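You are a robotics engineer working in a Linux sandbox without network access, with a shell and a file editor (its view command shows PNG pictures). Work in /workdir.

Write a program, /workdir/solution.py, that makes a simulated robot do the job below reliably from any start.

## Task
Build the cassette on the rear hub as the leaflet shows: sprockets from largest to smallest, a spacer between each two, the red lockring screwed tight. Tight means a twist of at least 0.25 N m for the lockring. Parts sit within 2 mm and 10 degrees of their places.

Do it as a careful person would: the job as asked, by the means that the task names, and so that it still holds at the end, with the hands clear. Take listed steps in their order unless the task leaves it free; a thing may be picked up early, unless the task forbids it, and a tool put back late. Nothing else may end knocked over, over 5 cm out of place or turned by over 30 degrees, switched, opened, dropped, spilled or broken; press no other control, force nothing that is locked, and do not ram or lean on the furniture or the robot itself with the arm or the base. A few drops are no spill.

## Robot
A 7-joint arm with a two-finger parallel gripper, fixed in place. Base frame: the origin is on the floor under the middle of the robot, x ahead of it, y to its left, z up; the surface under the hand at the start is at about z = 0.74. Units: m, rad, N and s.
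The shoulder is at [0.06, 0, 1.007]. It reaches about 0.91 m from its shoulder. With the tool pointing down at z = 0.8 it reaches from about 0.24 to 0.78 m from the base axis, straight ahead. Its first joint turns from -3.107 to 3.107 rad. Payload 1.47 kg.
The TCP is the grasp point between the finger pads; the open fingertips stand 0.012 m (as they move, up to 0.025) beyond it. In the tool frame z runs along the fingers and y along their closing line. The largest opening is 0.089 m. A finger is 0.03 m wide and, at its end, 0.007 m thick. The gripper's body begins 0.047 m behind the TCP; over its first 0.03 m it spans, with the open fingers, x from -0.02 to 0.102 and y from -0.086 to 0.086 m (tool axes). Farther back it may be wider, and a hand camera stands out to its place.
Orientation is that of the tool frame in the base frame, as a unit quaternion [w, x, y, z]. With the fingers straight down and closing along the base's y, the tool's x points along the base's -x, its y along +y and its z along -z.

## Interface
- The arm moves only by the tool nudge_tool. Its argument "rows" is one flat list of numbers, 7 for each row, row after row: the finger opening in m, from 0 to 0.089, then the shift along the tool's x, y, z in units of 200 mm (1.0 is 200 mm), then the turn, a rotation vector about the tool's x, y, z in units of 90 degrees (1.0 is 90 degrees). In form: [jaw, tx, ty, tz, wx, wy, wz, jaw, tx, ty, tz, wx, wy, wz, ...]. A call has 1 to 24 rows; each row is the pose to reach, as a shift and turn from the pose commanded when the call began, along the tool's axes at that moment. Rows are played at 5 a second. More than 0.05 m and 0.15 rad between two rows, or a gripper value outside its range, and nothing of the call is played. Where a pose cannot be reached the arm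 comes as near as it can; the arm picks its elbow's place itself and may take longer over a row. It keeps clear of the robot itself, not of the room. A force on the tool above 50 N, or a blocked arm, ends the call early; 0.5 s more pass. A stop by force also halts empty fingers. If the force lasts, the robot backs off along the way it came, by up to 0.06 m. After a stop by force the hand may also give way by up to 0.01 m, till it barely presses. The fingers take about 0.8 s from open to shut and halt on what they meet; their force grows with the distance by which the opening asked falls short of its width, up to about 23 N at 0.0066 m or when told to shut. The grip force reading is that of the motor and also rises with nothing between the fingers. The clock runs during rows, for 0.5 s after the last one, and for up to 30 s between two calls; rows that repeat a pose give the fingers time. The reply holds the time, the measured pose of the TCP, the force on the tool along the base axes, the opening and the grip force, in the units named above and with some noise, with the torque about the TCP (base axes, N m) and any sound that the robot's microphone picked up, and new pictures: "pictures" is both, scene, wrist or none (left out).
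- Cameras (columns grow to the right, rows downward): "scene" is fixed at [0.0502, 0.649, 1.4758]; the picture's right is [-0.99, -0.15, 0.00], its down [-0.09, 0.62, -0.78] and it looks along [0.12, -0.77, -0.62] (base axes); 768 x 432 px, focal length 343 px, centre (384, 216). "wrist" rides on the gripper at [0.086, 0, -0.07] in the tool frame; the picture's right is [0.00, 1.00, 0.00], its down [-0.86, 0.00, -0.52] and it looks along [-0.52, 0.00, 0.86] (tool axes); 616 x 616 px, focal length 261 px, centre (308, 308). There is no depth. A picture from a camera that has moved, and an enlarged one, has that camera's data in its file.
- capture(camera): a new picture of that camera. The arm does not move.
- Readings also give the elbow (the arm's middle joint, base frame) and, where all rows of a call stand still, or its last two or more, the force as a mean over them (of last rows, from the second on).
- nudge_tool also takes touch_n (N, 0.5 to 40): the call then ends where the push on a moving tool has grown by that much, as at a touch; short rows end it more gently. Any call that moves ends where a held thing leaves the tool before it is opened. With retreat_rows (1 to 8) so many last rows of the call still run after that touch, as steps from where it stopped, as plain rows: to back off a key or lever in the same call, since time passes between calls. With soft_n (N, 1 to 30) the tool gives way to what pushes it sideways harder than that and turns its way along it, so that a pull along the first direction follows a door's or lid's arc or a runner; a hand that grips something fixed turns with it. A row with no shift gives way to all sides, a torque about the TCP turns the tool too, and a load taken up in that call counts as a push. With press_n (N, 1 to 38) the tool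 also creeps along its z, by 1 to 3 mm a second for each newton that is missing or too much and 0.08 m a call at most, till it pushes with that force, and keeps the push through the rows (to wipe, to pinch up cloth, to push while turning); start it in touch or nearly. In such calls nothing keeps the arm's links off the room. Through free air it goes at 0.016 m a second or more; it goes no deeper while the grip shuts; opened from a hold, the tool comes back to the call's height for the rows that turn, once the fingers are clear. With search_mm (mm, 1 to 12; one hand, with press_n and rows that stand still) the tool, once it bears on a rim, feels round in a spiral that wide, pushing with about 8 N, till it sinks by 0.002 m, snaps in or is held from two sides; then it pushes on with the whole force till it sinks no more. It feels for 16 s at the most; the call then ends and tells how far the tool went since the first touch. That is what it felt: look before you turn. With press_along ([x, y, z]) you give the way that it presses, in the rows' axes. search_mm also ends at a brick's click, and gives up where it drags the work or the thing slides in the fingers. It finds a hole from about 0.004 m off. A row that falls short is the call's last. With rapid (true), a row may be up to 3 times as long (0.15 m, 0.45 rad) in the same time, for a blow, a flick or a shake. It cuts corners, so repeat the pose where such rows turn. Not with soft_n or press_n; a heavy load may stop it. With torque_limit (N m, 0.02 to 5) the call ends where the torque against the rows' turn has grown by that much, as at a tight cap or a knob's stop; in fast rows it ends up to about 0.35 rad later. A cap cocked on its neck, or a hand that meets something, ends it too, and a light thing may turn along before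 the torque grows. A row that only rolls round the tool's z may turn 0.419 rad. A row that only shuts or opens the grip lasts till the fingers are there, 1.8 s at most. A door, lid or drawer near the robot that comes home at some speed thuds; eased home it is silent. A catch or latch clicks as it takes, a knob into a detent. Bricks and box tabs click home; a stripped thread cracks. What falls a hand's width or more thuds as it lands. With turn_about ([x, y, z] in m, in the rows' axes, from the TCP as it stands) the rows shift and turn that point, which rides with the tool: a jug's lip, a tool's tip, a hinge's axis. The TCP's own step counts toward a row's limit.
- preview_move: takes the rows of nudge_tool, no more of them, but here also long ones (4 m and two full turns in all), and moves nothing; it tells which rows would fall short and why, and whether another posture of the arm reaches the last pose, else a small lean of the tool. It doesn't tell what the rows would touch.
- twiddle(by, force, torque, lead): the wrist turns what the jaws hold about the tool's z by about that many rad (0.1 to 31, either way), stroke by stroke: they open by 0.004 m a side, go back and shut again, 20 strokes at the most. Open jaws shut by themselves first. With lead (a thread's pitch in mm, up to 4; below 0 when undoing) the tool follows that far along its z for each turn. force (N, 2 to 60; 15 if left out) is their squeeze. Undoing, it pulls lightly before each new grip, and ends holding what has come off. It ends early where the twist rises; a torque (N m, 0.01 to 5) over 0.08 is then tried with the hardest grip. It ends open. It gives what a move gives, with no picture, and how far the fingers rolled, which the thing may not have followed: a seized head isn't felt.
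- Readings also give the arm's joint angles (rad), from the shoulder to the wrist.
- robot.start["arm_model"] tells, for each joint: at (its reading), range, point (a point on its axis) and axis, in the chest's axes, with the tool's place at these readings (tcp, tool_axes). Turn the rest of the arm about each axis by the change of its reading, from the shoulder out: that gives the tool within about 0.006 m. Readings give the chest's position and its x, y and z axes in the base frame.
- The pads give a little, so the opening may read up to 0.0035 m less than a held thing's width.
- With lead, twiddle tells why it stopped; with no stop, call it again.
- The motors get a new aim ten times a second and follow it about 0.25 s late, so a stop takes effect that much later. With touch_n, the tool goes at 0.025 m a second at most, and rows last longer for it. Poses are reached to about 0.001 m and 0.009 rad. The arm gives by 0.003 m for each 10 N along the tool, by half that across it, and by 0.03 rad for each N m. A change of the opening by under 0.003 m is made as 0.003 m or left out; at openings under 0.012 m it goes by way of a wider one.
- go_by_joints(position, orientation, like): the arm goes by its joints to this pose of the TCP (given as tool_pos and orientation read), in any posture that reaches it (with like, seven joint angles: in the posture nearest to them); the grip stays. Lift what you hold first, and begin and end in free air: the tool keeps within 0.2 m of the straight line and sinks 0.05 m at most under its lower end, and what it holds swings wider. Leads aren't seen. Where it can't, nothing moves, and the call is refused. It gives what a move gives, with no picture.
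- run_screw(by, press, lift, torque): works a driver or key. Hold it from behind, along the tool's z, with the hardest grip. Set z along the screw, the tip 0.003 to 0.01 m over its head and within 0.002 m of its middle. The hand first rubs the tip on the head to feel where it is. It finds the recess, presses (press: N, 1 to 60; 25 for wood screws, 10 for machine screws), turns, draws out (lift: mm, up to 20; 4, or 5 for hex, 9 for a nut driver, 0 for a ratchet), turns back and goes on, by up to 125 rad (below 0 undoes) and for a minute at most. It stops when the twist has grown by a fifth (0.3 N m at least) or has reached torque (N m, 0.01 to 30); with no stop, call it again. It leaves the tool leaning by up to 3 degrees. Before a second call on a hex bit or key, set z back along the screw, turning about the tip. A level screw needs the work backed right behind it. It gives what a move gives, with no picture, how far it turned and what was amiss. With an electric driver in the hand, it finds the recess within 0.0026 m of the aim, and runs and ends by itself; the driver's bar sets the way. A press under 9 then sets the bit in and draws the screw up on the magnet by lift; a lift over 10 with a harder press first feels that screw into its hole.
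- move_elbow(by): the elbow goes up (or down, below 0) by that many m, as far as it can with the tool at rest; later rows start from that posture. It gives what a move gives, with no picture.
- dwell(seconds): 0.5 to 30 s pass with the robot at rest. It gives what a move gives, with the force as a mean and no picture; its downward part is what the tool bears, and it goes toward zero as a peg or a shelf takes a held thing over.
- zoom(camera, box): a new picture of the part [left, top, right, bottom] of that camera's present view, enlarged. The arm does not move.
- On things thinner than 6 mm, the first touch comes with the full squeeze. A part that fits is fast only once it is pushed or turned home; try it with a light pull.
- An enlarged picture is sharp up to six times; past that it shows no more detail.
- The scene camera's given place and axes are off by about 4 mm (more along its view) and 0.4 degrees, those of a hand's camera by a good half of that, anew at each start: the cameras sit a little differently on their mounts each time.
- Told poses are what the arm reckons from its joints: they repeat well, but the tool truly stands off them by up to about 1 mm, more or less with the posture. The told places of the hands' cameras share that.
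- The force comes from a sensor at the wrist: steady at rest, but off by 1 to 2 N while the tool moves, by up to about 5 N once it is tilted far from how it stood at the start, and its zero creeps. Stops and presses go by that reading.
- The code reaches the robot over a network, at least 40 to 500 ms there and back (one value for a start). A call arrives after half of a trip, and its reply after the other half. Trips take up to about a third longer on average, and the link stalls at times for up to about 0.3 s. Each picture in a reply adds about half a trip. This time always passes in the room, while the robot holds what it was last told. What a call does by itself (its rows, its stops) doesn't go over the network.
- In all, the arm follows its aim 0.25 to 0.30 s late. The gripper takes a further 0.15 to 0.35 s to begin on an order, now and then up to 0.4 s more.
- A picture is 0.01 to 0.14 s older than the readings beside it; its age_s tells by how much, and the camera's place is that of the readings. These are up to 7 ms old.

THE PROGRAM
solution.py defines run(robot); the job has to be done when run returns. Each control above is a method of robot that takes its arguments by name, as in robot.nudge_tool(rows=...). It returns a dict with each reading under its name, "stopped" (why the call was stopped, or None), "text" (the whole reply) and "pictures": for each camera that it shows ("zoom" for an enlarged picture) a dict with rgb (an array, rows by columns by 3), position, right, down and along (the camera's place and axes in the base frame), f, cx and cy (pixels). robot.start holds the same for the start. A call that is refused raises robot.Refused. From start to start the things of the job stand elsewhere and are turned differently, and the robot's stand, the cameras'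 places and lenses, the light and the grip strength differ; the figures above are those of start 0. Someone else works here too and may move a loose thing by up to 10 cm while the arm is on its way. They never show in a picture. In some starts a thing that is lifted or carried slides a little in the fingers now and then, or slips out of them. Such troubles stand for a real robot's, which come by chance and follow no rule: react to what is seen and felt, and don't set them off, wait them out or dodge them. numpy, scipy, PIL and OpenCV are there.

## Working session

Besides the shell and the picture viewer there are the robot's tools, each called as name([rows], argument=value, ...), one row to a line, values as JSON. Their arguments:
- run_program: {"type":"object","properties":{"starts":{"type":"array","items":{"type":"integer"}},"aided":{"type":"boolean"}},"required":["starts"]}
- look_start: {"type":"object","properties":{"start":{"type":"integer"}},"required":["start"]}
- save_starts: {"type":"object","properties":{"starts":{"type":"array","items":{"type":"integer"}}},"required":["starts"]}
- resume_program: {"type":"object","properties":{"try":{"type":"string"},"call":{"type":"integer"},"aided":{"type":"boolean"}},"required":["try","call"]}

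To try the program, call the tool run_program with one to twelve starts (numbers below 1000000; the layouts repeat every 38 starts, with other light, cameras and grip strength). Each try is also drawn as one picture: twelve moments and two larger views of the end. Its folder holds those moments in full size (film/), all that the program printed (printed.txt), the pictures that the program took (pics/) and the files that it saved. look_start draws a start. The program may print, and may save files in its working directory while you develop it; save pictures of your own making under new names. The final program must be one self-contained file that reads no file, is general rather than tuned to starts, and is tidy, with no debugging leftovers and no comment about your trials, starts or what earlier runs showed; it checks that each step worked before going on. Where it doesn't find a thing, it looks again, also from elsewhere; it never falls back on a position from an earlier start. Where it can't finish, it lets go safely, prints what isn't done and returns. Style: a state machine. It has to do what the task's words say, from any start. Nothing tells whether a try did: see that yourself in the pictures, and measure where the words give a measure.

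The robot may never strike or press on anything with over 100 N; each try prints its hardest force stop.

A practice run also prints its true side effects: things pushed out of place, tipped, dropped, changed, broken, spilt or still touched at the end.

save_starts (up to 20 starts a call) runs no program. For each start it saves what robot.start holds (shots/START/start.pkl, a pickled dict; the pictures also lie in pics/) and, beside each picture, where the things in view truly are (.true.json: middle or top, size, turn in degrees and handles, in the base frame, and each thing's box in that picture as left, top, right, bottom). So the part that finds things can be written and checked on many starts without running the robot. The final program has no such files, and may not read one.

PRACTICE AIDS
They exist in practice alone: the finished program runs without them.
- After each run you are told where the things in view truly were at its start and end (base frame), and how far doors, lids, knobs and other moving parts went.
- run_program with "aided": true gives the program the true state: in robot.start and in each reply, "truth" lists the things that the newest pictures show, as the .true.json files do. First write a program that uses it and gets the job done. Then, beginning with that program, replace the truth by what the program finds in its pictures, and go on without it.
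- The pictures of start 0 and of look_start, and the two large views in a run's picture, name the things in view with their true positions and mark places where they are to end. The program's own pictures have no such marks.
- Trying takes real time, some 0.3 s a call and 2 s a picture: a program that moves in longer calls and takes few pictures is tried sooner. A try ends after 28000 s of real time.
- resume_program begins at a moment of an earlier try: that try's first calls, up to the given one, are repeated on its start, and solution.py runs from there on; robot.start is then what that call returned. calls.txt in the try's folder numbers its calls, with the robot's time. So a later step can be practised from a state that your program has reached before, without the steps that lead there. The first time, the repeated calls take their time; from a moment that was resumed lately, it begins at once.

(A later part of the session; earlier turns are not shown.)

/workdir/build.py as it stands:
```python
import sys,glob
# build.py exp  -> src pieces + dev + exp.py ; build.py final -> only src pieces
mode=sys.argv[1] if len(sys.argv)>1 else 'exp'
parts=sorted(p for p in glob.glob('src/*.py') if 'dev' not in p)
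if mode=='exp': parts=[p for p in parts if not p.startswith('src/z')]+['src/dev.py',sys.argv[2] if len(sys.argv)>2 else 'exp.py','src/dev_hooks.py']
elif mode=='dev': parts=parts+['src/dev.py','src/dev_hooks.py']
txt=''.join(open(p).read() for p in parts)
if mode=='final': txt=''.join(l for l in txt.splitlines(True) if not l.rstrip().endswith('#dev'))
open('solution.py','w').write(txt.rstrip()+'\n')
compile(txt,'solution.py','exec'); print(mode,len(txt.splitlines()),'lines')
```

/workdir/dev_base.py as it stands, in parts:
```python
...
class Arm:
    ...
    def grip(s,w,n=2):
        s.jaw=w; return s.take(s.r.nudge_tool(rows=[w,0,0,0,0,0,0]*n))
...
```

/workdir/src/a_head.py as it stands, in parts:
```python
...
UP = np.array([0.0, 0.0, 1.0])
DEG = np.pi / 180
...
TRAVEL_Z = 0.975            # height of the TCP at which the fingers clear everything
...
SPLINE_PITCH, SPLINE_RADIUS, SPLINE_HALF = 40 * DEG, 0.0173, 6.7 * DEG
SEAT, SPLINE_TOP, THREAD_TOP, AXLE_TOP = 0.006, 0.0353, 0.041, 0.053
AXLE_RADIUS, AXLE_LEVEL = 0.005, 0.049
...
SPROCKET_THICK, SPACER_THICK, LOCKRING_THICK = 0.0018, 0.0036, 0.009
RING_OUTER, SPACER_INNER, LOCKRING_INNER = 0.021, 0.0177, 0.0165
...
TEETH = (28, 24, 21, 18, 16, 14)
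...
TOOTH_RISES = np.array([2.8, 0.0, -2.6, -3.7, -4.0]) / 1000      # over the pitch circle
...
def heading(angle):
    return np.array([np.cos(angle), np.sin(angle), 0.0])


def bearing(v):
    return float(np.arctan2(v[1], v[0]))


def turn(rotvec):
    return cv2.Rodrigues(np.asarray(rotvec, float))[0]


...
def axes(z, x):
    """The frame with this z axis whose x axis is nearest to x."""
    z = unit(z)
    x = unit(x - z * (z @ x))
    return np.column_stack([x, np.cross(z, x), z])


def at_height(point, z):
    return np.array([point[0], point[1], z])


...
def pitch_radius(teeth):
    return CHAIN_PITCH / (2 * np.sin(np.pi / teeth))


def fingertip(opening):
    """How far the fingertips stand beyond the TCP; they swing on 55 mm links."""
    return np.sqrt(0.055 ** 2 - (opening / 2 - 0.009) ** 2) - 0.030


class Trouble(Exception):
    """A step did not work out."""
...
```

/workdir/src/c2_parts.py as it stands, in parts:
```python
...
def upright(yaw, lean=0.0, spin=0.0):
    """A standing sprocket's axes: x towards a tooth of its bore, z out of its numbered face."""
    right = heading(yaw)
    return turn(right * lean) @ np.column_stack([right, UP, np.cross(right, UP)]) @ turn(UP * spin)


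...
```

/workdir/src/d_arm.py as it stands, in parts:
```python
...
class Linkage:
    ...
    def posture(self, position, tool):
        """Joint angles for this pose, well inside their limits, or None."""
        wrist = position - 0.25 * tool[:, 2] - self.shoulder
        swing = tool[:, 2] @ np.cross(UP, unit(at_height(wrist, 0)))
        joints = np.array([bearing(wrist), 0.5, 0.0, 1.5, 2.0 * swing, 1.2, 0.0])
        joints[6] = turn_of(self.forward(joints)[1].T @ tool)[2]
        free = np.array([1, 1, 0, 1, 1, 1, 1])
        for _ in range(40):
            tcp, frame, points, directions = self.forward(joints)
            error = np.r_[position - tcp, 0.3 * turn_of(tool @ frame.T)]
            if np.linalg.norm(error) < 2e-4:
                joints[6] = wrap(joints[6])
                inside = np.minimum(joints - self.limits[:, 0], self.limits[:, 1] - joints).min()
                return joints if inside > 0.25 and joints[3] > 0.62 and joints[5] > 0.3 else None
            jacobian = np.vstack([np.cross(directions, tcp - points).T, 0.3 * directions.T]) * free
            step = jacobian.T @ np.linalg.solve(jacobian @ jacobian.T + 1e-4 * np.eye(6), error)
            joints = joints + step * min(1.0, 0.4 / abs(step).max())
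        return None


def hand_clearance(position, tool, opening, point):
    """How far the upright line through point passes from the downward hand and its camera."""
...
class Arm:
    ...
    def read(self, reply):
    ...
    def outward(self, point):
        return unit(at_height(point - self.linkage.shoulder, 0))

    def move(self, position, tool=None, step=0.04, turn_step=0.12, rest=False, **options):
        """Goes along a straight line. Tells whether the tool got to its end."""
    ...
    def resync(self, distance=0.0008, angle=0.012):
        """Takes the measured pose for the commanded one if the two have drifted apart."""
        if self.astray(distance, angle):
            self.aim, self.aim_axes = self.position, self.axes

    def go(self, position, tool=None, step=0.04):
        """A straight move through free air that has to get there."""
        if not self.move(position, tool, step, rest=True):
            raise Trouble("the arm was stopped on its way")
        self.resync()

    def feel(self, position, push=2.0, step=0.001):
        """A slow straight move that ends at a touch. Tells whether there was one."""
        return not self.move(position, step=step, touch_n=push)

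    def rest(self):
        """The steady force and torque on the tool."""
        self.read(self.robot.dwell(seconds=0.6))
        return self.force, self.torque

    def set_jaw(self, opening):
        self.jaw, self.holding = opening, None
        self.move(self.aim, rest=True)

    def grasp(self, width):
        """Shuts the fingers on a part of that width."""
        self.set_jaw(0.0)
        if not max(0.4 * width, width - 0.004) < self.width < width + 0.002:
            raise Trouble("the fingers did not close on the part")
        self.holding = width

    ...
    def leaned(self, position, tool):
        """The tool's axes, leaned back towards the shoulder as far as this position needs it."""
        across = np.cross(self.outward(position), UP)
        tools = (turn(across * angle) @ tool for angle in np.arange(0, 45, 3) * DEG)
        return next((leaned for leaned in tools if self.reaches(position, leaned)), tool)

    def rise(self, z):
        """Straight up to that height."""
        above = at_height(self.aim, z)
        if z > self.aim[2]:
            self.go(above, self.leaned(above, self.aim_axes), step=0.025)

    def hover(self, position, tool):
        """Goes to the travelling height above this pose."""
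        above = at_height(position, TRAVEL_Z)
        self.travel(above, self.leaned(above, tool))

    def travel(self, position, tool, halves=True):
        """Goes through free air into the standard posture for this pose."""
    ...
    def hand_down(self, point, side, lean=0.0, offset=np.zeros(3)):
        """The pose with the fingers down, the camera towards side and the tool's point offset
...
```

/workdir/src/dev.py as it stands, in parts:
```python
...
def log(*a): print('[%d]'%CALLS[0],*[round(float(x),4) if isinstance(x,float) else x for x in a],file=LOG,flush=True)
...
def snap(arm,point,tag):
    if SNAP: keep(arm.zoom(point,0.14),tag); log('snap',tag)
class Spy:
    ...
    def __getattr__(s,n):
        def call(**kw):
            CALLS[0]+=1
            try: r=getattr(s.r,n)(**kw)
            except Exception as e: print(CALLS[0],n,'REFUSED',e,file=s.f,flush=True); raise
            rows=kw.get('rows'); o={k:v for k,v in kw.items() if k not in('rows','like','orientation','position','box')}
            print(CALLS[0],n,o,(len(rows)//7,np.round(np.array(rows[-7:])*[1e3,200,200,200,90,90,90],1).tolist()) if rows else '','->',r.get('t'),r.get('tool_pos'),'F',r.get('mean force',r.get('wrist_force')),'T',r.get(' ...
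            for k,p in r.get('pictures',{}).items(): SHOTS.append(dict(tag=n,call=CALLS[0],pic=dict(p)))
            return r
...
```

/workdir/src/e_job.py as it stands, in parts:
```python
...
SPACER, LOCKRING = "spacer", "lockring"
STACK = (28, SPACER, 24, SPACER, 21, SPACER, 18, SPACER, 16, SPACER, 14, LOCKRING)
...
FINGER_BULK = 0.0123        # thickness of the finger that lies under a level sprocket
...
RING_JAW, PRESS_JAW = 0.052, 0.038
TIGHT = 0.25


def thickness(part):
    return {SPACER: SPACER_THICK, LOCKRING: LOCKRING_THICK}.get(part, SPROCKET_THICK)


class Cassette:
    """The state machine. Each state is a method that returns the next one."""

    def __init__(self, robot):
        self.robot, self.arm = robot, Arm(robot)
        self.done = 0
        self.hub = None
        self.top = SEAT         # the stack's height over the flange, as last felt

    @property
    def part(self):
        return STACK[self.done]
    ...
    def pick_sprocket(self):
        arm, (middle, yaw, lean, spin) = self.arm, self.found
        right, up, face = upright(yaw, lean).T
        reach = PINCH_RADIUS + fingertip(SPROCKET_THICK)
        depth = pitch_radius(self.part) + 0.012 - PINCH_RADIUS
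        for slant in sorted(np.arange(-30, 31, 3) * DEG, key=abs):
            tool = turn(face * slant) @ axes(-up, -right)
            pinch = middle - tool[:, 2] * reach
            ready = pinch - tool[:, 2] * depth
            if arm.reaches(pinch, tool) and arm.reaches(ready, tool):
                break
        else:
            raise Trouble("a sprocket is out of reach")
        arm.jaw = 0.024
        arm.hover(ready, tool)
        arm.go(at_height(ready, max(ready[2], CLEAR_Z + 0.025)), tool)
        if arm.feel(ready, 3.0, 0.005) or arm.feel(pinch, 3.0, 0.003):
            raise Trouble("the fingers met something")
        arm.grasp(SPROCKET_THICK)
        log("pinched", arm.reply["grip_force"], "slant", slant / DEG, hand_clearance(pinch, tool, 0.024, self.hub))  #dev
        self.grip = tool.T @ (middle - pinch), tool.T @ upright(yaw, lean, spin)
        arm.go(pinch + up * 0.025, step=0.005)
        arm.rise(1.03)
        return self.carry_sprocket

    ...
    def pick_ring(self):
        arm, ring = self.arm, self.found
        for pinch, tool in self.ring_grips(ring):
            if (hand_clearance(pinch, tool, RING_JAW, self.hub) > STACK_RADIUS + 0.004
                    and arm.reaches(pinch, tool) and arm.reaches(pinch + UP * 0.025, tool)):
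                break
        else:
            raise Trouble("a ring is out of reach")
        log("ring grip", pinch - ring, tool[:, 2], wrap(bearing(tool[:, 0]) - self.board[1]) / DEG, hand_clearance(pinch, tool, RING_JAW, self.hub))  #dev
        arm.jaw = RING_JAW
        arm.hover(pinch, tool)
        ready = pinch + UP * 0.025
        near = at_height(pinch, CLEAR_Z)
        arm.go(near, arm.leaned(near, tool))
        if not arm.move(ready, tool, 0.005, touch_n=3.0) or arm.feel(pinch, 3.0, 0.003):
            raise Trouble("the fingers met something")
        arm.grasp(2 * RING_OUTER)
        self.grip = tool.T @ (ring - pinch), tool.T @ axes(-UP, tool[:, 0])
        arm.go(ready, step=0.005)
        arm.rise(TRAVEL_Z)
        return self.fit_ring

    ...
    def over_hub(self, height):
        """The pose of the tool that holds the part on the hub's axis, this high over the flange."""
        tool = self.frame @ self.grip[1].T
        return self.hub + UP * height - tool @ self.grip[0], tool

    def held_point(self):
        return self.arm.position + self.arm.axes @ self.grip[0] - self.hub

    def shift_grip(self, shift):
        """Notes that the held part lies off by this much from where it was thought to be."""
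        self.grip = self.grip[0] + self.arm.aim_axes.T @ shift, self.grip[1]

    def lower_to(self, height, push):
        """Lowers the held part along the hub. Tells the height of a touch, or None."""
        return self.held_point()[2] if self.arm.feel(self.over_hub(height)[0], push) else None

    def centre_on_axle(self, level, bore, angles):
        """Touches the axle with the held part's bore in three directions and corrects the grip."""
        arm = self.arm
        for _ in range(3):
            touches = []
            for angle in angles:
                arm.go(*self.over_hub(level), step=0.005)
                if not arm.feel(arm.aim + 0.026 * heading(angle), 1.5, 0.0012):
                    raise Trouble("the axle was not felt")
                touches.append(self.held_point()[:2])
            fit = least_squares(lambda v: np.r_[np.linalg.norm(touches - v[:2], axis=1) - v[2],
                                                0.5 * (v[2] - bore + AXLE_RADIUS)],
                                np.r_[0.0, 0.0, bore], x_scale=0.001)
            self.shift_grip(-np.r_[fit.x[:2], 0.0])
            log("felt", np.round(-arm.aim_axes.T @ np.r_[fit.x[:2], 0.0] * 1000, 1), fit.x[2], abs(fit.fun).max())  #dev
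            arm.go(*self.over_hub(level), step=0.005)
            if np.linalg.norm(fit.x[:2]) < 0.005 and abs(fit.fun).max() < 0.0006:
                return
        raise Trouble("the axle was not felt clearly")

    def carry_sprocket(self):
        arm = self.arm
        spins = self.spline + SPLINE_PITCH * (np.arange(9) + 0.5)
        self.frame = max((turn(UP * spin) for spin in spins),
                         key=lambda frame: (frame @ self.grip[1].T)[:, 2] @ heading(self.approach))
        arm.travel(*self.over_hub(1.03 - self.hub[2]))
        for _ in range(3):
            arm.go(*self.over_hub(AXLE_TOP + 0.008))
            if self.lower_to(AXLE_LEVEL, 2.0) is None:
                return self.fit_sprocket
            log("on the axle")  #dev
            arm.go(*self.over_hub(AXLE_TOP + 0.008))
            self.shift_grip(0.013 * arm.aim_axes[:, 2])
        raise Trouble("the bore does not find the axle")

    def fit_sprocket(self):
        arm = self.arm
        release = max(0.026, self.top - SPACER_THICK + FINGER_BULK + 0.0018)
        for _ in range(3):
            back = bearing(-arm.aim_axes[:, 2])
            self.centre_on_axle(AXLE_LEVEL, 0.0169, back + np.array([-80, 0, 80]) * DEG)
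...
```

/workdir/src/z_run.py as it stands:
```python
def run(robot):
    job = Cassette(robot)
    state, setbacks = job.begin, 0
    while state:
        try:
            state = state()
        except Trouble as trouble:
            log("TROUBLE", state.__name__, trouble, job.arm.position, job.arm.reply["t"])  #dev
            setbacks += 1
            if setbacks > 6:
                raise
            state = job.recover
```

View /workdir/v/m.png

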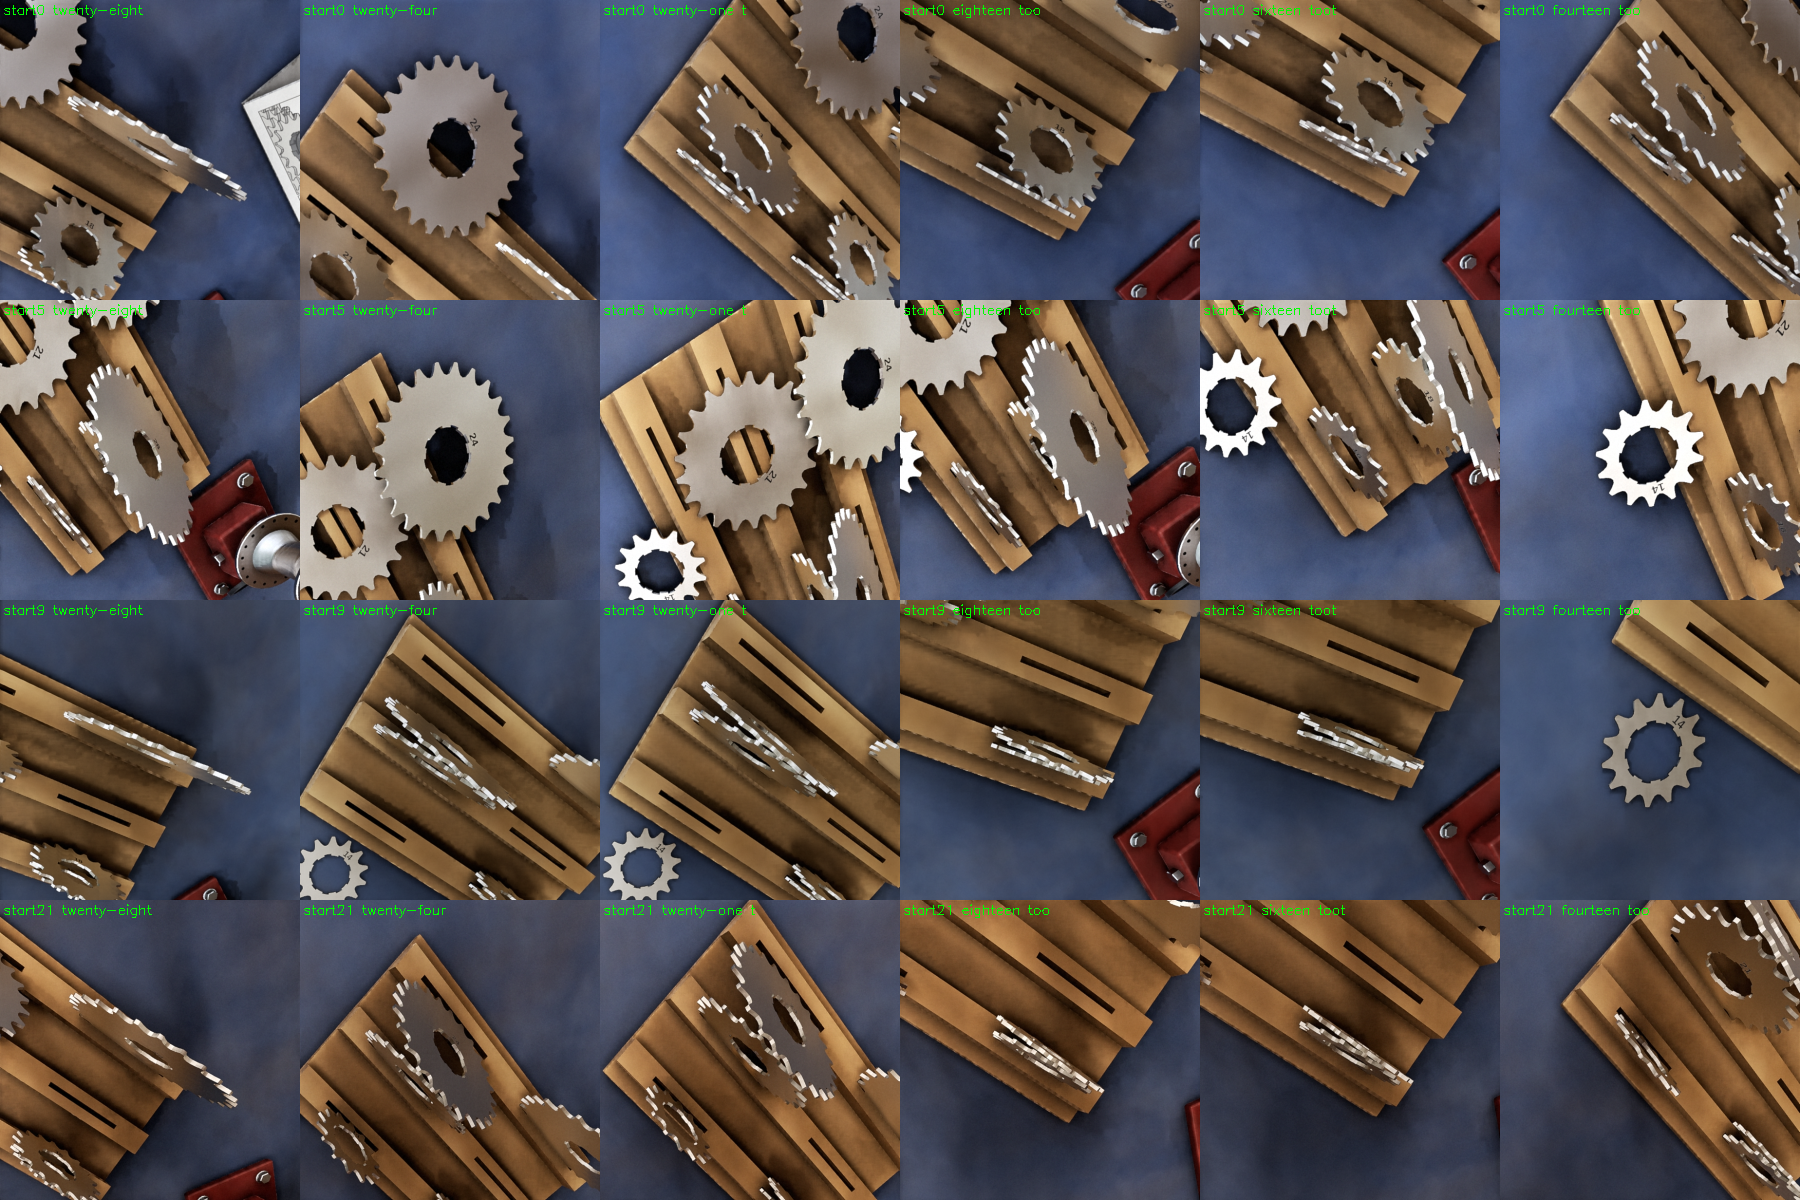

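```bash
cd /workdir && cp -r src src_v1 && python3 - <<'E'
import re
s=open('src/e_job.py').read()
head=s[:s.index('    def centre_on_axle(')]
head=head.replace('''TIGHT = 0.25
''','''TIGHT = 0.25
CARRY_Z = 1.03              # height of the TCP at which a hanging sprocket clears the hub
SETBACKS = 8                # tries that one part may take
''').replace('''

class Cassette:''','''

def rim_radius(part):
    return pitch_radius(part) + TOOTH_RISES[0] if part in TEETH else RING_OUTER


class Cassette:''').replace('''        self.top = SEAT         # the stack's height over the flange, as last felt
''','''        self.top = SEAT         # the stack's height over the flange, as last felt
        self.setbacks = 0
        self.on_hub = False     # whether the present part may be lying on the hub
''').replace('''            return None
        log("== part"''','''            return None
        if self.on_hub:
            return self.press_home
        log("== part"''').replace('''        self.grip = tool.T @ (middle - pinch), tool.T @ upright(yaw, lean, spin)
''','''        self.grip = tool.T @ (middle - pinch), tool.T @ upright(yaw, lean, spin)
        self.taken = pinch, tool
''').replace('''tool.T @ axes(-UP, tool[:, 0])
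''','''tool.T @ axes(-UP, tool[:, 0])
        self.taken = pinch, tool
''').replace('arm.rise(1.03)','arm.rise(CARRY_Z)')
tail='''    def centre_on_axle(self, level, bore, angles):
        """Touches the axle with the held part's bore in three directions and corrects the grip.
        Tells whether the touches gave a clear answer."""
        arm = self.arm
        for _ in range(3):
            touches = []
            for angle in angles:
                felt = arm.feel(arm.aim + 0.026 * heading(angle), 1.5, 0.0012)
                touches.append(self.held_point()[:2])
                arm.go(*self.over_hub(level), step=0.005)
                if not felt:
                    log("!axle not felt")  #dev
                    return False
            fit = least_squares(lambda v: np.r_[np.linalg.norm(touches - v[:2], axis=1) - v[2],
                                                0.5 * (v[2] - bore + AXLE_RADIUS)],
                                np.r_[0.0, 0.0, bore], x_scale=0.001)
            log("felt", np.round(-arm.aim_axes.T @ np.r_[fit.x[:2], 0.0] * 1000, 1), fit.x[2], abs(fit.fun).max())  #dev
            if abs(fit.fun).max() < 0.001:
                self.shift_grip(-np.r_[fit.x[:2], 0.0])
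                arm.go(*self.over_hub(level), step=0.005)
                if np.linalg.norm(fit.x[:2]) < 0.005 and abs(fit.fun).max() < 0.0006:
                    return True
        return False

    def carry_sprocket(self):
        arm = self.arm
        spins = self.spline + SPLINE_PITCH * (np.arange(9) + 0.5)
        self.frame = max((turn(UP * spin) for spin in spins),
                         key=lambda frame: (frame @ self.grip[1].T)[:, 2] @ heading(self.approach))
        self.on_hub = True
        arm.travel(*self.over_hub(CARRY_Z - self.hub[2]))
        for _ in range(3):
            arm.go(*self.over_hub(AXLE_TOP + 0.008))
            if self.lower_to(AXLE_LEVEL, 2.0) is None:
                return self.fit_sprocket
            log("on the axle")  #dev
            arm.go(*self.over_hub(AXLE_TOP + 0.008))
            self.shift_grip(0.013 * arm.aim_axes[:, 2])
        raise Trouble("the bore does not find the axle")

    def fit_sprocket(self):
        arm = self.arm
        release = max(0.026, self.top - SPACER_THICK + FINGER_BULK + 0.0018)
        back = bearing(-arm.aim_axes[:, 2])
        for _ in range(3):
            arm.go(*self.over_hub(AXLE_LEVEL), step=0.005)
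            if not self.centre_on_axle(AXLE_LEVEL, 0.0169, back + np.array([-80, 0, 80]) * DEG):
                raise Trouble("the axle was not felt")
            touch = self.lower_to(release, 4.0)
            log("lowered", touch, release)  #dev
            if touch is None or touch < max(THREAD_TOP - 0.001, release + 0.001):
                break
        arm.jaw, arm.holding = 0.010, None
        arm.move(arm.aim + UP * 0.003, rest=True)
        arm.go(arm.aim - arm.aim_axes[:, 2] * 0.05, step=0.008)
        arm.go(at_height(arm.aim, 1.0))
        return self.press_home

    def fit_ring(self):
        arm = self.arm
        leaning = abs(self.grip[1][2, 0]) > 0.01
        self.frame = axes(-UP, arm.outward(self.hub)) if leaning else turn(UP * np.pi / 2) @ self.hub_tool
        level = AXLE_LEVEL - 0.0015
        self.on_hub = True
        arm.hover(*self.over_hub(level))
        arm.go(*self.over_hub(AXLE_TOP + 0.012))
        touch = self.lower_to(level, 2.0)
        if touch is not None and touch > AXLE_TOP - 0.002:
            raise Trouble("the ring does not find the axle")
        bore = LOCKRING_INNER if self.part == LOCKRING else SPACER_INNER
        for _ in range(2):
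            level = level if touch is None or touch < level else touch + 0.004
            arm.go(*self.over_hub(level), step=0.005)
            felt = self.centre_on_axle(level, bore, self.approach + np.array([0, 120, 240]) * DEG)
            touch = self.lower_to(self.top, 2.5)
            log("lowered", touch, self.top)  #dev
            if not felt or touch is None or touch < THREAD_TOP - 0.0015:
                break
        arm.set_jaw(RING_JAW)
        arm.rise(self.hub[2] + AXLE_TOP + 0.027)
        self.rings[self.part] = [ring for ring in self.rings[self.part]
                                 if np.linalg.norm(ring - self.found) > 0.01]
        return self.press_home

    def feel_top(self, swing=0.0, twist=0.0):
        """Presses both fingertips on the stack, beside the splines, and tells its height."""
        arm, tool = self.arm, turn(UP * swing) @ self.hub_tool
        tips = self.hub + UP * fingertip(PRESS_JAW)
        arm.jaw = PRESS_JAW
        if np.linalg.norm((arm.aim - self.hub)[:2]) > 0.02:
            arm.hover(self.hub, tool)
        arm.go(tips + UP * (AXLE_TOP + 0.007), tool)
        arm.feel(tips + UP * (self.top - 0.005), 3.0, 0.0012)
        first = arm.position[2] - tips[2]  #dev
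        arm.press(7.0, twist)
        top = arm.position[2] - tips[2]
        log("top", first, top, arm.force)  #dev
        arm.rise(tips[2] + AXLE_TOP + 0.007)
        return top

    def push_inwards(self):
        """Pushes a part that lies askew on the hub's top towards the middle, from four sides."""
        arm, radius = self.arm, rim_radius(self.part)
        below = self.top - (SPACER_THICK if self.part in TEETH else 0.0)
        middle = self.hub + UP * max(below + 0.0012, THREAD_TOP - 0.35 * radius)
        arm.jaw = 0.0
        arm.rise(TRAVEL_Z - 0.02)
        for swing, side in ((0, 1), (0, -1), (np.pi / 2, 1), (np.pi / 2, -1)):
            x, y, _ = (turn(UP * swing) @ self.hub_tool).T
            beside, tool = arm.hand_down(middle + side * y * (radius + 0.023), x, 0.0, UP * fingertip(0.0))
            above = at_height(beside, TRAVEL_Z - 0.02)
            arm.go(above, arm.leaned(above, tool))
            if arm.move(beside, tool, 0.004, touch_n=2.0):
                felt = arm.feel(beside - side * y * 0.018, 3.0, 0.0015)
                log("pushed", felt, (arm.position - middle) @ y * side - radius)  #dev
                arm.go(beside)
            arm.rise(TRAVEL_Z - 0.02)

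    def press_home(self):
        """Presses the part down, and works it in until the stack has the height that it should."""
        arm = self.arm
        low = high = self.top + thickness(self.part)
        if self.part == LOCKRING:
            high = THREAD_TOP + LOCKRING_THICK - 0.0015
        margin = 0.001 if self.done else 0.0016
        top = self.feel_top()
        for swing in np.array([90, 45, 0, 70, 20, 90]) * DEG:
            log("pressed", top - low, top)  #dev
            if top < high + margin:
                break
            snap(arm, self.hub + UP * 0.03, "not home")  #dev
            if top > THREAD_TOP + thickness(self.part) - 0.001:
                self.push_inwards()
            twisting = self.part in TEETH and abs(top - SPLINE_TOP - SPROCKET_THICK) < 0.003
            top = self.feel_top(swing, 1.25 * SPLINE_PITCH if twisting else 0.0)
        if top > high + margin:
            raise Trouble("the part does not go home")
        if top < low - margin:
            self.on_hub = False
            raise Trouble("the part is not on the hub")
        if self.part == LOCKRING:
            return self.screw_lockring
        self.top = top
        return self.part_done

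    def part_done(self):
        self.arm.rise(TRAVEL_Z)
        self.done, self.setbacks, self.on_hub = self.done + 1, 0, False
        return self.next_part

    def take_lockring(self):
        """Sets the open fingers round the lockring, just over the smallest sprocket."""
        arm = self.arm
        arm.set_jaw(RING_JAW + 0.006)
        place = self.hub + UP * (self.top + 0.0045 + fingertip(2 * RING_OUTER))
        if not arm.move(place, self.hub_tool, 0.005, 0.3, touch_n=4.0):
            raise Trouble("the fingers met something")

    def screw_lockring(self):
        arm = self.arm
        for _ in range(4):
            self.take_lockring()
            arm.read(self.robot.twiddle(by=12, force=20, torque=0.35, lead=1.0))
            log("twiddle", arm.reply["stopped"], arm.reply["fingers rolled"], arm.position - self.hub)  #dev
            log("text", arm.reply["text"][-420:].replace("\\n", " ; "))  #dev
            arm.resync(0, 0)
            if self.holds_twist():
                return self.check_lockring
        raise Trouble("the lockring does not get tight")

    def holds_twist(self):
        """Turns the lockring on until the fingers ride over its flats. Tells whether it is tight."""
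        arm = self.arm
        self.take_lockring()
        zero, twists = arm.rest()[1][2], []
        arm.grasp(2 * RING_OUTER)
        while len(twists) < 20 and (len(twists) < 6 or max(twists) > 0.1):
            arm.move(arm.aim, arm.aim_axes @ turn(UP * 0.035), rest=True)
            twists.append(arm.torque[2] - zero)
        log("twists", np.round(twists, 2), arm.reply["grip_force"])  #dev
        arm.set_jaw(RING_JAW)
        return sorted(twists)[-2] > TIGHT + 0.02

    def check_lockring(self):
        self.arm.rise(self.hub[2] + AXLE_TOP + 0.027)
        top = self.feel_top()
        log("lockring top", top - self.top)  #dev
        return self.part_done

    # ------------------------------------------------------------ when a step fails

    def after(self, trouble):
        """The state that follows a failed step."""
        print(f"{self.name()}: {trouble}")
        self.setbacks += 1
        if self.setbacks > SETBACKS + 2:
            return None
        return self.put_back if self.arm.holding else self.back_off

    def name(self, index=None):
        part = STACK[self.done if index is None else index]
        return f"{part}-tooth sprocket" if part in TEETH else part

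    def put_back(self):
        """Sets the held part down where it was taken."""
        arm, (pinch, tool) = self.arm, self.taken
        arm.rise(CARRY_Z)
        above = at_height(pinch, CARRY_Z)
        arm.travel(above, arm.leaned(above, tool))
        self.on_hub = False
        arm.move(pinch - tool[:, 2] * 0.03, tool, 0.005, touch_n=3.0) and arm.feel(pinch, 3.0, 0.003)
        arm.set_jaw(min(arm.width + 0.012, 0.089))
        return self.back_off

    def back_off(self):
        arm = self.arm
        arm.set_jaw(min(arm.width + 0.012, 0.089))
        arm.go(arm.aim - arm.aim_axes[:, 2] * 0.05 * (arm.aim[2] < TRAVEL_Z - 0.02), step=0.01)
        arm.rise(TRAVEL_Z)
        return self.next_part if self.setbacks <= SETBACKS else None

    def report(self):
        missing = [self.name(index) for index in range(self.done, len(STACK))]
        print("Not done: " + ", ".join(missing) if missing else "The cassette is built and tight.")


'''
open('src/e_job.py','w').write(head+tail)
open('src/z_run.py','w').write('''def run(robot):
    job = Cassette(robot)
    state = job.begin
    while state:
        try:
            state = state()
        except (Trouble, robot.Refused) as trouble:
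            log("TROUBLE", state.__name__, trouble, job.arm.position, job.arm.reply["t"])  #dev
            state = job.after(trouble)
    job.report()
''')
s=open('src/d_arm.py').read()
s=s.replace('''    def rest(self):''','''    def press(self, force, twist=0.0):
        """Pushes along the tool with that force, and turns about its axis meanwhile."""
        for angle in filter(None, [twist]):
            self.move(self.aim, self.aim_axes @ turn(UP * angle), turn_step=0.04, press_n=force)
        self.read(self.robot.nudge_tool(rows=[self.jaw, 0, 0, 0, 0, 0, 0] * 6, press_n=force))
        self.aim = self.position

    def rest(self):''').replace("for angle in filter(None, [twist]):","if twist:").replace("turn(UP * angle), turn_step","turn(UP * twist), turn_step")
open('src/d_arm.py','w').write(s)
s=open('src/dev.py').read()
s=s.replace("r.get('stopped') or '',file","r.get('stopped') or '',r.get('sound') or r.get('sounds') or r.get('heard') or '',file")
open('src/dev.py','w').write(s)
E
python3 build.py dev; cat runs/030_start3/calls.txt | tail -3 | cut -c1-200
```

```text
dev 1083 lines
365 884.8 s nudge_tool
366 886.1 s nudge_tool
367 887.8 s nudge_tool
```

run_program(starts=[3,8,13,24])

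```text
start 3: the program ran to its end; ended at 1173 s after 450 calls; force stops 0; side effects: none; picture: runs/034_start3/film.png
truly, at the start (base frame, m): twenty-eight tooth sprocket middle [0.625, 0.113, 0.806], turned -84.0 degrees; sprocket spacer middle [0.557, -0.289, 0.759], turned -86.0 degrees; twenty-four tooth sprocket middle [0.611, 0.238, 0.798], turned -84.0 degrees; sprocket spacer middle [0.563, -0.364, 0.759], turned -86.0 degrees; twenty-one tooth sprocket middle [0.561, 0.232, 0.793], turned -84.0 degrees; sprocket spacer middle [0.569, -0.438, 0.759], turned -86.0 degrees; eighteen tooth sprocket middle [0.576, 0.108, 0.787], turned -84.0 degrees; sprocket spacer middle [0.633, -0.283, 0.759], turned -86.0 degrees; sixteen tooth sprocket middle [0.528, 0.102, 0.783], turned -83.0 degrees; sprocket spacer middle [0.639, -0.358, 0.759], turned -86.0 degrees; fourteen tooth sprocket middle [0.514, 0.226, 0.779], turned -83.0 degrees; lockring middle [0.645, -0.433, 0.761], turned -86.0 degrees
truly, at the end (base frame, m): twenty-eight tooth sprocket middle [0.61, -0.1, 0.859], turned 150.0 degrees; sprocket spacer middle [0.61, -0.1, 0.865], turned 41.0 degrees; twenty-four tooth sprocket middle [0.611, 0.238, 0.798], turned -84.0 degrees; sprocket spacer middle [0.563, -0.364, 0.759], turned -86.0 degrees; twenty-one tooth sprocket middle [0.561, 0.232, 0.793], turned -84.0 degrees; sprocket spacer middle [0.569, -0.438, 0.759], turned -86.0 degrees; eighteen tooth sprocket middle [0.576, 0.108, 0.787], turned -84.0 degrees; sprocket spacer middle [0.61, -0.1, 0.862], turned 23.0 degrees; sixteen tooth sprocket middle [0.528, 0.102, 0.783], turned -83.0 degrees; sprocket spacer middle [0.639, -0.358, 0.759], turned -86.0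 degrees; fourteen tooth sprocket middle [0.514, 0.226, 0.779], turned -83.0 degrees; lockring middle [0.645, -0.433, 0.761], turned -86.0 degrees; leaflet middle [0.851, -0.062, 0.873], turned -99.0 degrees; spacer board middle [0.601, -0.361, 0.748], turned -86.0 degrees; sprocket rack middle [0.571, 0.167, 0.751], turned -83.0 degrees
spacer: the part is not on the hub
spacer: the part does not go home
spacer: the part does not go home
spacer: the part does not go home
spacer: the part does not go home
spacer: the part does not go home
spacer: the part does not go home
spacer: the part does not go home
spacer: the part does not go home
Not done: spacer, 24-tooth sprocket, spacer, 21-tooth sprocket, spacer, 18-tooth sprocket, spacer, 16-tooth sprocket, spacer, 14-tooth sprocket, lockring

start 8: the program ran to its end; ended at 1026 s after 431 calls; force stops 0; side effects: none; picture: runs/034_start8/film.png
truly, at the start (base frame, m): twenty-eight tooth sprocket middle [0.522, -0.105, 0.806], turned -120.0 degrees; sprocket spacer middle [0.578, -0.306, 0.759], turned -116.0 degrees; twenty-four tooth sprocket middle [0.584, 0.004, 0.798], turned -120.0 degrees; sprocket spacer middle [0.545, -0.374, 0.759], turned -116.0 degrees; twenty-one tooth sprocket middle [0.541, 0.028, 0.793], turned -120.0 degrees; sprocket spacer middle [0.513, -0.442, 0.759], turned -116.0 degrees; eighteen tooth sprocket middle [0.48, -0.081, 0.787], turned -120.0 degrees; sprocket spacer middle [0.646, -0.339, 0.759], turned -116.0 degrees; sixteen tooth sprocket middle [0.437, -0.057, 0.783], turned -119.0 degrees; sprocket spacer middle [0.614, -0.407, 0.759], turned -116.0 degrees; fourteen tooth sprocket middle [0.499, 0.052, 0.779], turned -119.0 degrees; lockring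 middle [0.582, -0.475, 0.761], turned -116.0 degrees
truly, at the end (base frame, m): twenty-eight tooth sprocket middle [0.61, -0.15, 0.859], turned 150.0 degrees; twenty-four tooth sprocket middle [0.61, -0.15, 0.864], turned 150.0 degrees; twenty-one tooth sprocket middle [0.61, -0.15, 0.87], turned 150.0 degrees; eighteen tooth sprocket middle [0.61, -0.149, 0.875], turned 149.0 degrees; sixteen tooth sprocket middle [0.61, -0.15, 0.881], turned 148.0 degrees; fourteen tooth sprocket middle [0.61, -0.15, 0.886], turned 147.0 degrees; lockring middle [0.61, -0.15, 0.892], turned -13.0 degrees; sprocket rack middle [0.51, -0.029, 0.751], turned -119.0 degrees; leaflet middle [0.852, -0.196, 0.873], turned -81.0 degrees; spacer board middle [0.58, -0.391, 0.748], turned -116.0 degrees
The cassette is built and tight.

start 13: the program ran to its end; ended at 1442 s after 628 calls; force stops 0; side effects: none; picture: runs/034_start13/film.png
truly, at the start (base frame, m): twenty-eight tooth sprocket middle [0.555, 0.014, 0.806], turned -119.0 degrees; sprocket spacer middle [0.556, -0.312, 0.759], turned -66.0 degrees; twenty-four tooth sprocket middle [0.616, 0.124, 0.798], turned -119.0 degrees; sprocket spacer middle [0.586, -0.381, 0.759], turned -66.0 degrees; twenty-one tooth sprocket middle [0.572, 0.148, 0.793], turned -119.0 degrees; sprocket spacer middle [0.616, -0.449, 0.759], turned -66.0 degrees; eighteen tooth sprocket middle [0.512, 0.038, 0.787], turned -119.0 degrees; sprocket spacer middle [0.625, -0.281, 0.759], turned -66.0 degrees; sixteen tooth sprocket middle [0.47, 0.061, 0.783], turned -119.0 degrees; sprocket spacer middle [0.655, -0.35, 0.759], turned -66.0 degrees; fourteen tooth sprocket middle [0.53, 0.171, 0.779],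 turned -119.0 degrees; lockring middle [0.686, -0.419, 0.761], turned -66.0 degrees
truly, at the end (base frame, m): twenty-eight tooth sprocket middle [0.61, -0.1, 0.859], turned 150.0 degrees; twenty-four tooth sprocket middle [0.61, -0.1, 0.864], turned 150.0 degrees; sprocket spacer middle [0.61, -0.1, 0.878], turned 38.0 degrees; twenty-one tooth sprocket middle [0.61, -0.1, 0.87], turned 151.0 degrees; sprocket spacer middle [0.61, -0.1, 0.882], turned 33.0 degrees; eighteen tooth sprocket middle [0.61, -0.1, 0.875], turned 149.0 degrees; sixteen tooth sprocket middle [0.47, 0.061, 0.783], turned -119.0 degrees; fourteen tooth sprocket middle [0.53, 0.171, 0.779], turned -119.0 degrees; lockring middle [0.686, -0.419, 0.761], turned -66.0 degrees; sprocket rack middle [0.543, 0.09, 0.751], turned -119.0 degrees; leaflet middle [0.891, -0.106, 0.873], turned -103.0 degrees; spacer board middle [0.621, -0.365, 0.748], turned -66.0 degrees
spacer: the part is not on the hub
spacer: the part does not go home
spacer: the part does not go home
spacer: the part does not go home
spacer: the part does not go home
spacer: the part does not go home
spacer: the part does not go home
spacer: the part does not go home
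spacer: the part does not go home
Not done: spacer, 16-tooth sprocket, spacer, 14-tooth sprocket, lockring

start 24: the program ran to its end; ended at 1022 s after 444 calls; force stops 0; side effects: none; picture: runs/034_start24/film.png
truly, at the start (base frame, m): twenty-eight tooth sprocket middle [0.59, -0.035, 0.806], turned -114.0 degrees; sprocket spacer middle [0.572, -0.211, 0.759], turned -122.0 degrees; twenty-four tooth sprocket middle [0.641, 0.079, 0.798], turned -114.0 degrees; sprocket spacer middle [0.533, -0.275, 0.759], turned -122.0 degrees; twenty-one tooth sprocket middle [0.595, 0.099, 0.793], turned -114.0 degrees; sprocket spacer middle [0.493, -0.338, 0.759], turned -122.0 degrees; eighteen tooth sprocket middle [0.546, -0.015, 0.787], turned -114.0 degrees; sprocket spacer middle [0.637, -0.251, 0.759], turned -122.0 degrees; sixteen tooth sprocket middle [0.501, 0.004, 0.783], turned -114.0 degrees; sprocket spacer middle [0.597, -0.315, 0.759], turned -122.0 degrees; fourteen tooth sprocket middle [0.551, 0.119, 0.779], turned -114.0 degrees; lockring middle [0.558, -0.379, 0.761], turned -122.0 degrees
truly, at the end (base frame, m): twenty-eight tooth sprocket middle [0.66, -0.1, 0.859], turned 149.0 degrees; twenty-four tooth sprocket middle [0.66, -0.1, 0.864], turned 151.0 degrees; twenty-one tooth sprocket middle [0.66, -0.1, 0.87], turned 151.0 degrees; eighteen tooth sprocket middle [0.66, -0.1, 0.875], turned 150.0 degrees; sixteen tooth sprocket middle [0.66, -0.1, 0.881], turned 150.0 degrees; fourteen tooth sprocket middle [0.66, -0.099, 0.886], turned 149.0 degrees; lockring middle [0.66, -0.1, 0.892], turned -3.0 degrees; sprocket rack middle [0.57, 0.039, 0.751], turned -114.0 degrees; leaflet middle [0.937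, -0.083, 0.873], turned -89.0 degrees; spacer board middle [0.565, -0.295, 0.748], turned -122.0 degrees
28-tooth sprocket: the sprocket is not in its slot
spacer: the arm was stopped on its way
The cassette is built and tight.
```

```bash
cd /workdir && python3 rep.py 034; grep -E "^\[[0-9]+\] (top|lowered|== part|TROUBLE|pressed)" runs/034_start3/log.txt | head -20 | cut -c1-150; echo; grep -E "^\[[0-9]+\] (top|== part)" runs/034_start8/log.txt | cut -c1-100; grep -A1 -E "twiddle|text|twists" runs/034_start8/log.txt | cut -c1-520
```

```text
034_start3 |28 |s gap-3.8 [81]TROUBLE press_home the part is not on the hub [ 0.6101 -0.1008 0.9359] 176.1 |s gap3.5 gap3.5 gap3.4 gap3.4 gap3.3 gap3.2 [147]TROUBLE press_home the part does not go home [ 0.6098 -0.1004 0.9311] 347.5 gap3.2 gap3.4 gap3.3 gap3.7 gap3.5 gap3.3 [190]TROUBLE press_home the part does not go home [ 0.61 -0.1005 0.9314] 464.9 gap3.3 gap3.5 gap3.3 gap3.5 gap3.2 gap3.5 [233]TROUBLE press_home the part does not go home [ 0.6105 -0.1001 0.9314] 582.3 gap3.4 gap3.3 gap3.3 gap3.7 gap3.4 gap3.5 [276]TROUBLE press_home the part does not go home [ 0.6104 -0.1 0.9314] 700.0 gap3.3 gap3.5 gap3.3 gap3.4 gap3.4 gap3.5 [319]TROUBLE press_home the part does not go home [ 0.6103 -0.1 0.9313] 817.5 gap3.4 gap3.1 gap3.4 gap3.4 gap3.1 gap3.3 [362]TROUBLE press_home the part does not go home [ 0.6101 -0.1007 0.9312] 934.9 gap3.2 gap3.3 gap3.2 gap3.4 gap3.2 gap3.5 [405]TROUBLE press_home the part does not go home [ 0.6107 -0.1002 0.9307] 1052.1 gap3.7 gap3.2 gap3.2 gap3.5 gap3.3 gap3.3 [448]TROUBLE press_home the part does not go home [ 0.6105 -0.0998 0.9317] 1169.6
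034_start8 |28 clr52 |s |24 |s |21 |s |18 |s |16 |s |14 |L gap3.5 twid( 12) tw0.03/28N twid(['the', 'twist', 'at', 'the'] 7) tw0.51/28N [430]lockring top 0.0091
034_start13 |28 clr66 slid(1,0,3) |s |24 |s [129]!axle not felt gap-0.9 |21 |s |18 |s gap-1.0 [259]TROUBLE press_home the part is not on the hub [ 0.6107 -0.1002 0.9309] 601.3 |s gap3.2 gap3.4 gap3.2 gap3.3 gap3.3 gap3.3 [325]TROUBLE press_home the part does not go home [ 0.6109 -0.0999 0.9303] 750.3 gap3.1 gap2.7 gap3.3 gap2.9 gap3.2 gap3.4 [368]TROUBLE press_home the part does not go home [ 0.6105 -0.1006 0.9307] 849.2 gap3.2 gap2.8 gap3.3 gap3.2 gap3.0 gap3.4 [411]TROUBLE press_home the part does not go home [ 0.6111 -0.1004 0.93 ] 947.1 gap2.6 gap2.8 gap3.3 gap3.1 gap3.1 gap3.2 [454]TROUBLE press_home the part does not go home [ 0.6107 -0.0998 0.9305] 1045.3 gap3.0 gap2.6 gap3.3 gap3.0 gap3.0 gap3.1 [497]TROUBLE press_home the part does not go home [ 0.6107 -0.1003 0.9307] 1143.8 gap2.8 gap2.8 gap3.1 gap2.8 gap2.9 gap3.2 [540]TROUBLE press_home the part does not go home [ 0.6107 -0.1003 0.9303] 1242.4 gap3.3 gap3.1 gap3.1 gap2.8 gap3.4 gap3.3 [583]TROUBLE press_home the part does not go home [ 0.6101 -0.1005 0.9301] 1340.4 gap2.9 gap2.6 gap3.2 gap2.8 gap3.1 gap3.3 [626]TROUBLE press_home the part does not go home [ 0.6103 -0.1004 0.9299] 1438.5
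034_start24 |28 [21]TROUBLE find_sprocket the sprocket is not in its slot [ 0.4167 -0.059 0.9801] 25.5 |28 clr42 |s |24 |s |21 |s |18 |s [270]TROUBLE press_home the arm was stopped on its way [ 0.6598 -0.1003 0.9312] 594.8 |16 |s |14 |L gap3.0 twid( 12) tw0.04/28N twid(['the', 'twist', 'at', 'the'] 7) tw0.49/28N [443]lockring top 0.0089
[17] == part 28
[41] lowered None 0.026
[50] top 0.0078 0.0077 [-0.87 -0.28  6.  ]
[51] pressed -0.0001 0.0077
[52] == part spacer
[74] lowered 0.0121 0.0077
[80] top 0.0114 0.0075 [-2.05  0.13  4.76]
[81] pressed -0.0038 0.0075
[81] TROUBLE press_home the part is not on the hub [ 0.6101 -0.1008  0.9359] 176.1
[83] == part spacer
[104] lowered 0.0326 0.0077
[110] top 0.0148 0.0148 [-1.39  0.    6.11]
[111] pressed 0.0035 0.0148
[116] top 0.0151 0.0148 [-1.59 -0.17  6.17]
[117] pressed 0.0035 0.0148
[122] top 0.015 0.0147 [-1.94 -0.41  6.03]
[123] pressed 0.0034 0.0147
[128] top 0.015 0.0147 [-0.49  0.08  5.93]
[129] pressed 0.0034 0.0147
[134] top 0.0149 0.0146 [-1.43 -0.39  6.14]

[17] == part 28
[50] top 0.0082 0.0081 [-0.9   0.91  6.35]
[52] == part spacer
[80] top 0.0121 0.0118 [-1.44  0.87  6.16]
[82] == part 24
[112] top 0.014 0.0139 [-2.1   1.02  6.47]
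[114] == part spacer
[142] top 0.0174 0.0171 [-2.22  0.04  6.21]
[144] == part 21
[173] top 0.0193 0.0192 [-1.29  0.26  5.89]
[175] == part spacer
[203] top 0.0228 0.0225 [-1.81  0.85  6.19]
[205] == part 18
[234] top 0.0249 0.0247 [-0.7  -0.03  5.75]
[236] == part spacer
[263] top 0.028 0.0282 [-2.49  0.64  6.39]
[265] == part 16
[294] top 0.0303 0.03 [-2.95  0.9   6.21]
[296] == part spacer
[323] top 0.0333 0.0329 [-1.2   0.92  6.02]
[325] == part 14
[354] top 0.0353 0.035 [-2.7   0.81  6.25]
[356] == part lockring
[382] top 0.0478 0.0475 [-1.23  1.06  6.1 ]
[429] top 0.0444 0.0441 [-1.55  0.78  6.14]
[386] twiddle None 12.008 [-0.0002  0.0005  0.0612]
[386] text .15, 0.9132] ; orientation: [0.003, 0.211, 0.977, 0.0] ; wrist_force: [-0.2, 0.0, -0.4] ; mean force: [-0.44, 0.08, -0.32] ; wrist_torque: [0.0, -0.07, -0.04] ; gripper_width: 0.0622 ; grip_force: 0.1 ; joint angles: [0.365, 0.487, -0.761, 1.696, 0.372, 1.101, 3.06] ; elbow: [0.2321, 0.0272, 1.2479] ; chest position: [0.0001, 0.0, 1.0068] ; chest axes: [[1.0, 0.0, 0.0], [0.0, 1.0, 0.0], [0.0, 0.0, 1.0]] ; fingers rolled: 12.008 ; strokes: 5
[396] twists [0.03 0.03 0.02 0.03 0.02 0.02] 28.2
[400] twiddle the twist at the wrist rose to the torque asked for 7.138 [-0.0001  0.0006  0.062 ]
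[400] text  [-0.1, 0.1, -0.3] ; mean force: [-0.14, -0.05, -0.28] ; wrist_torque: [-0.01, -0.04, -0.03] ; gripper_width: 0.0611 ; grip_force: 0.1 ; joint angles: [0.009, 0.405, -0.325, 1.684, 0.147, 1.086, 0.616] ; elbow: [0.2209, -0.0152, 1.2569] ; chest position: [0.0001, 0.0, 1.0068] ; chest axes: [[1.0, 0.0, 0.0], [0.0, 1.0, 0.0], [0.0, 0.0, 1.0]] ; fingers rolled: 7.138 ; strokes: 5 ; stopped: the twist at the wrist rose to the torque asked for
[424] twists [0.32 0.34 0.42 0.4  0.51 0.46 0.4  0.37 0.33 0.33 0.28 0.2  0.19 0.17 0.05 0.18 0.23 0.4  0.5  0.44] 27.5
[429] top 0.0444 0.0441 [-1.55  0.78  6.14]
```

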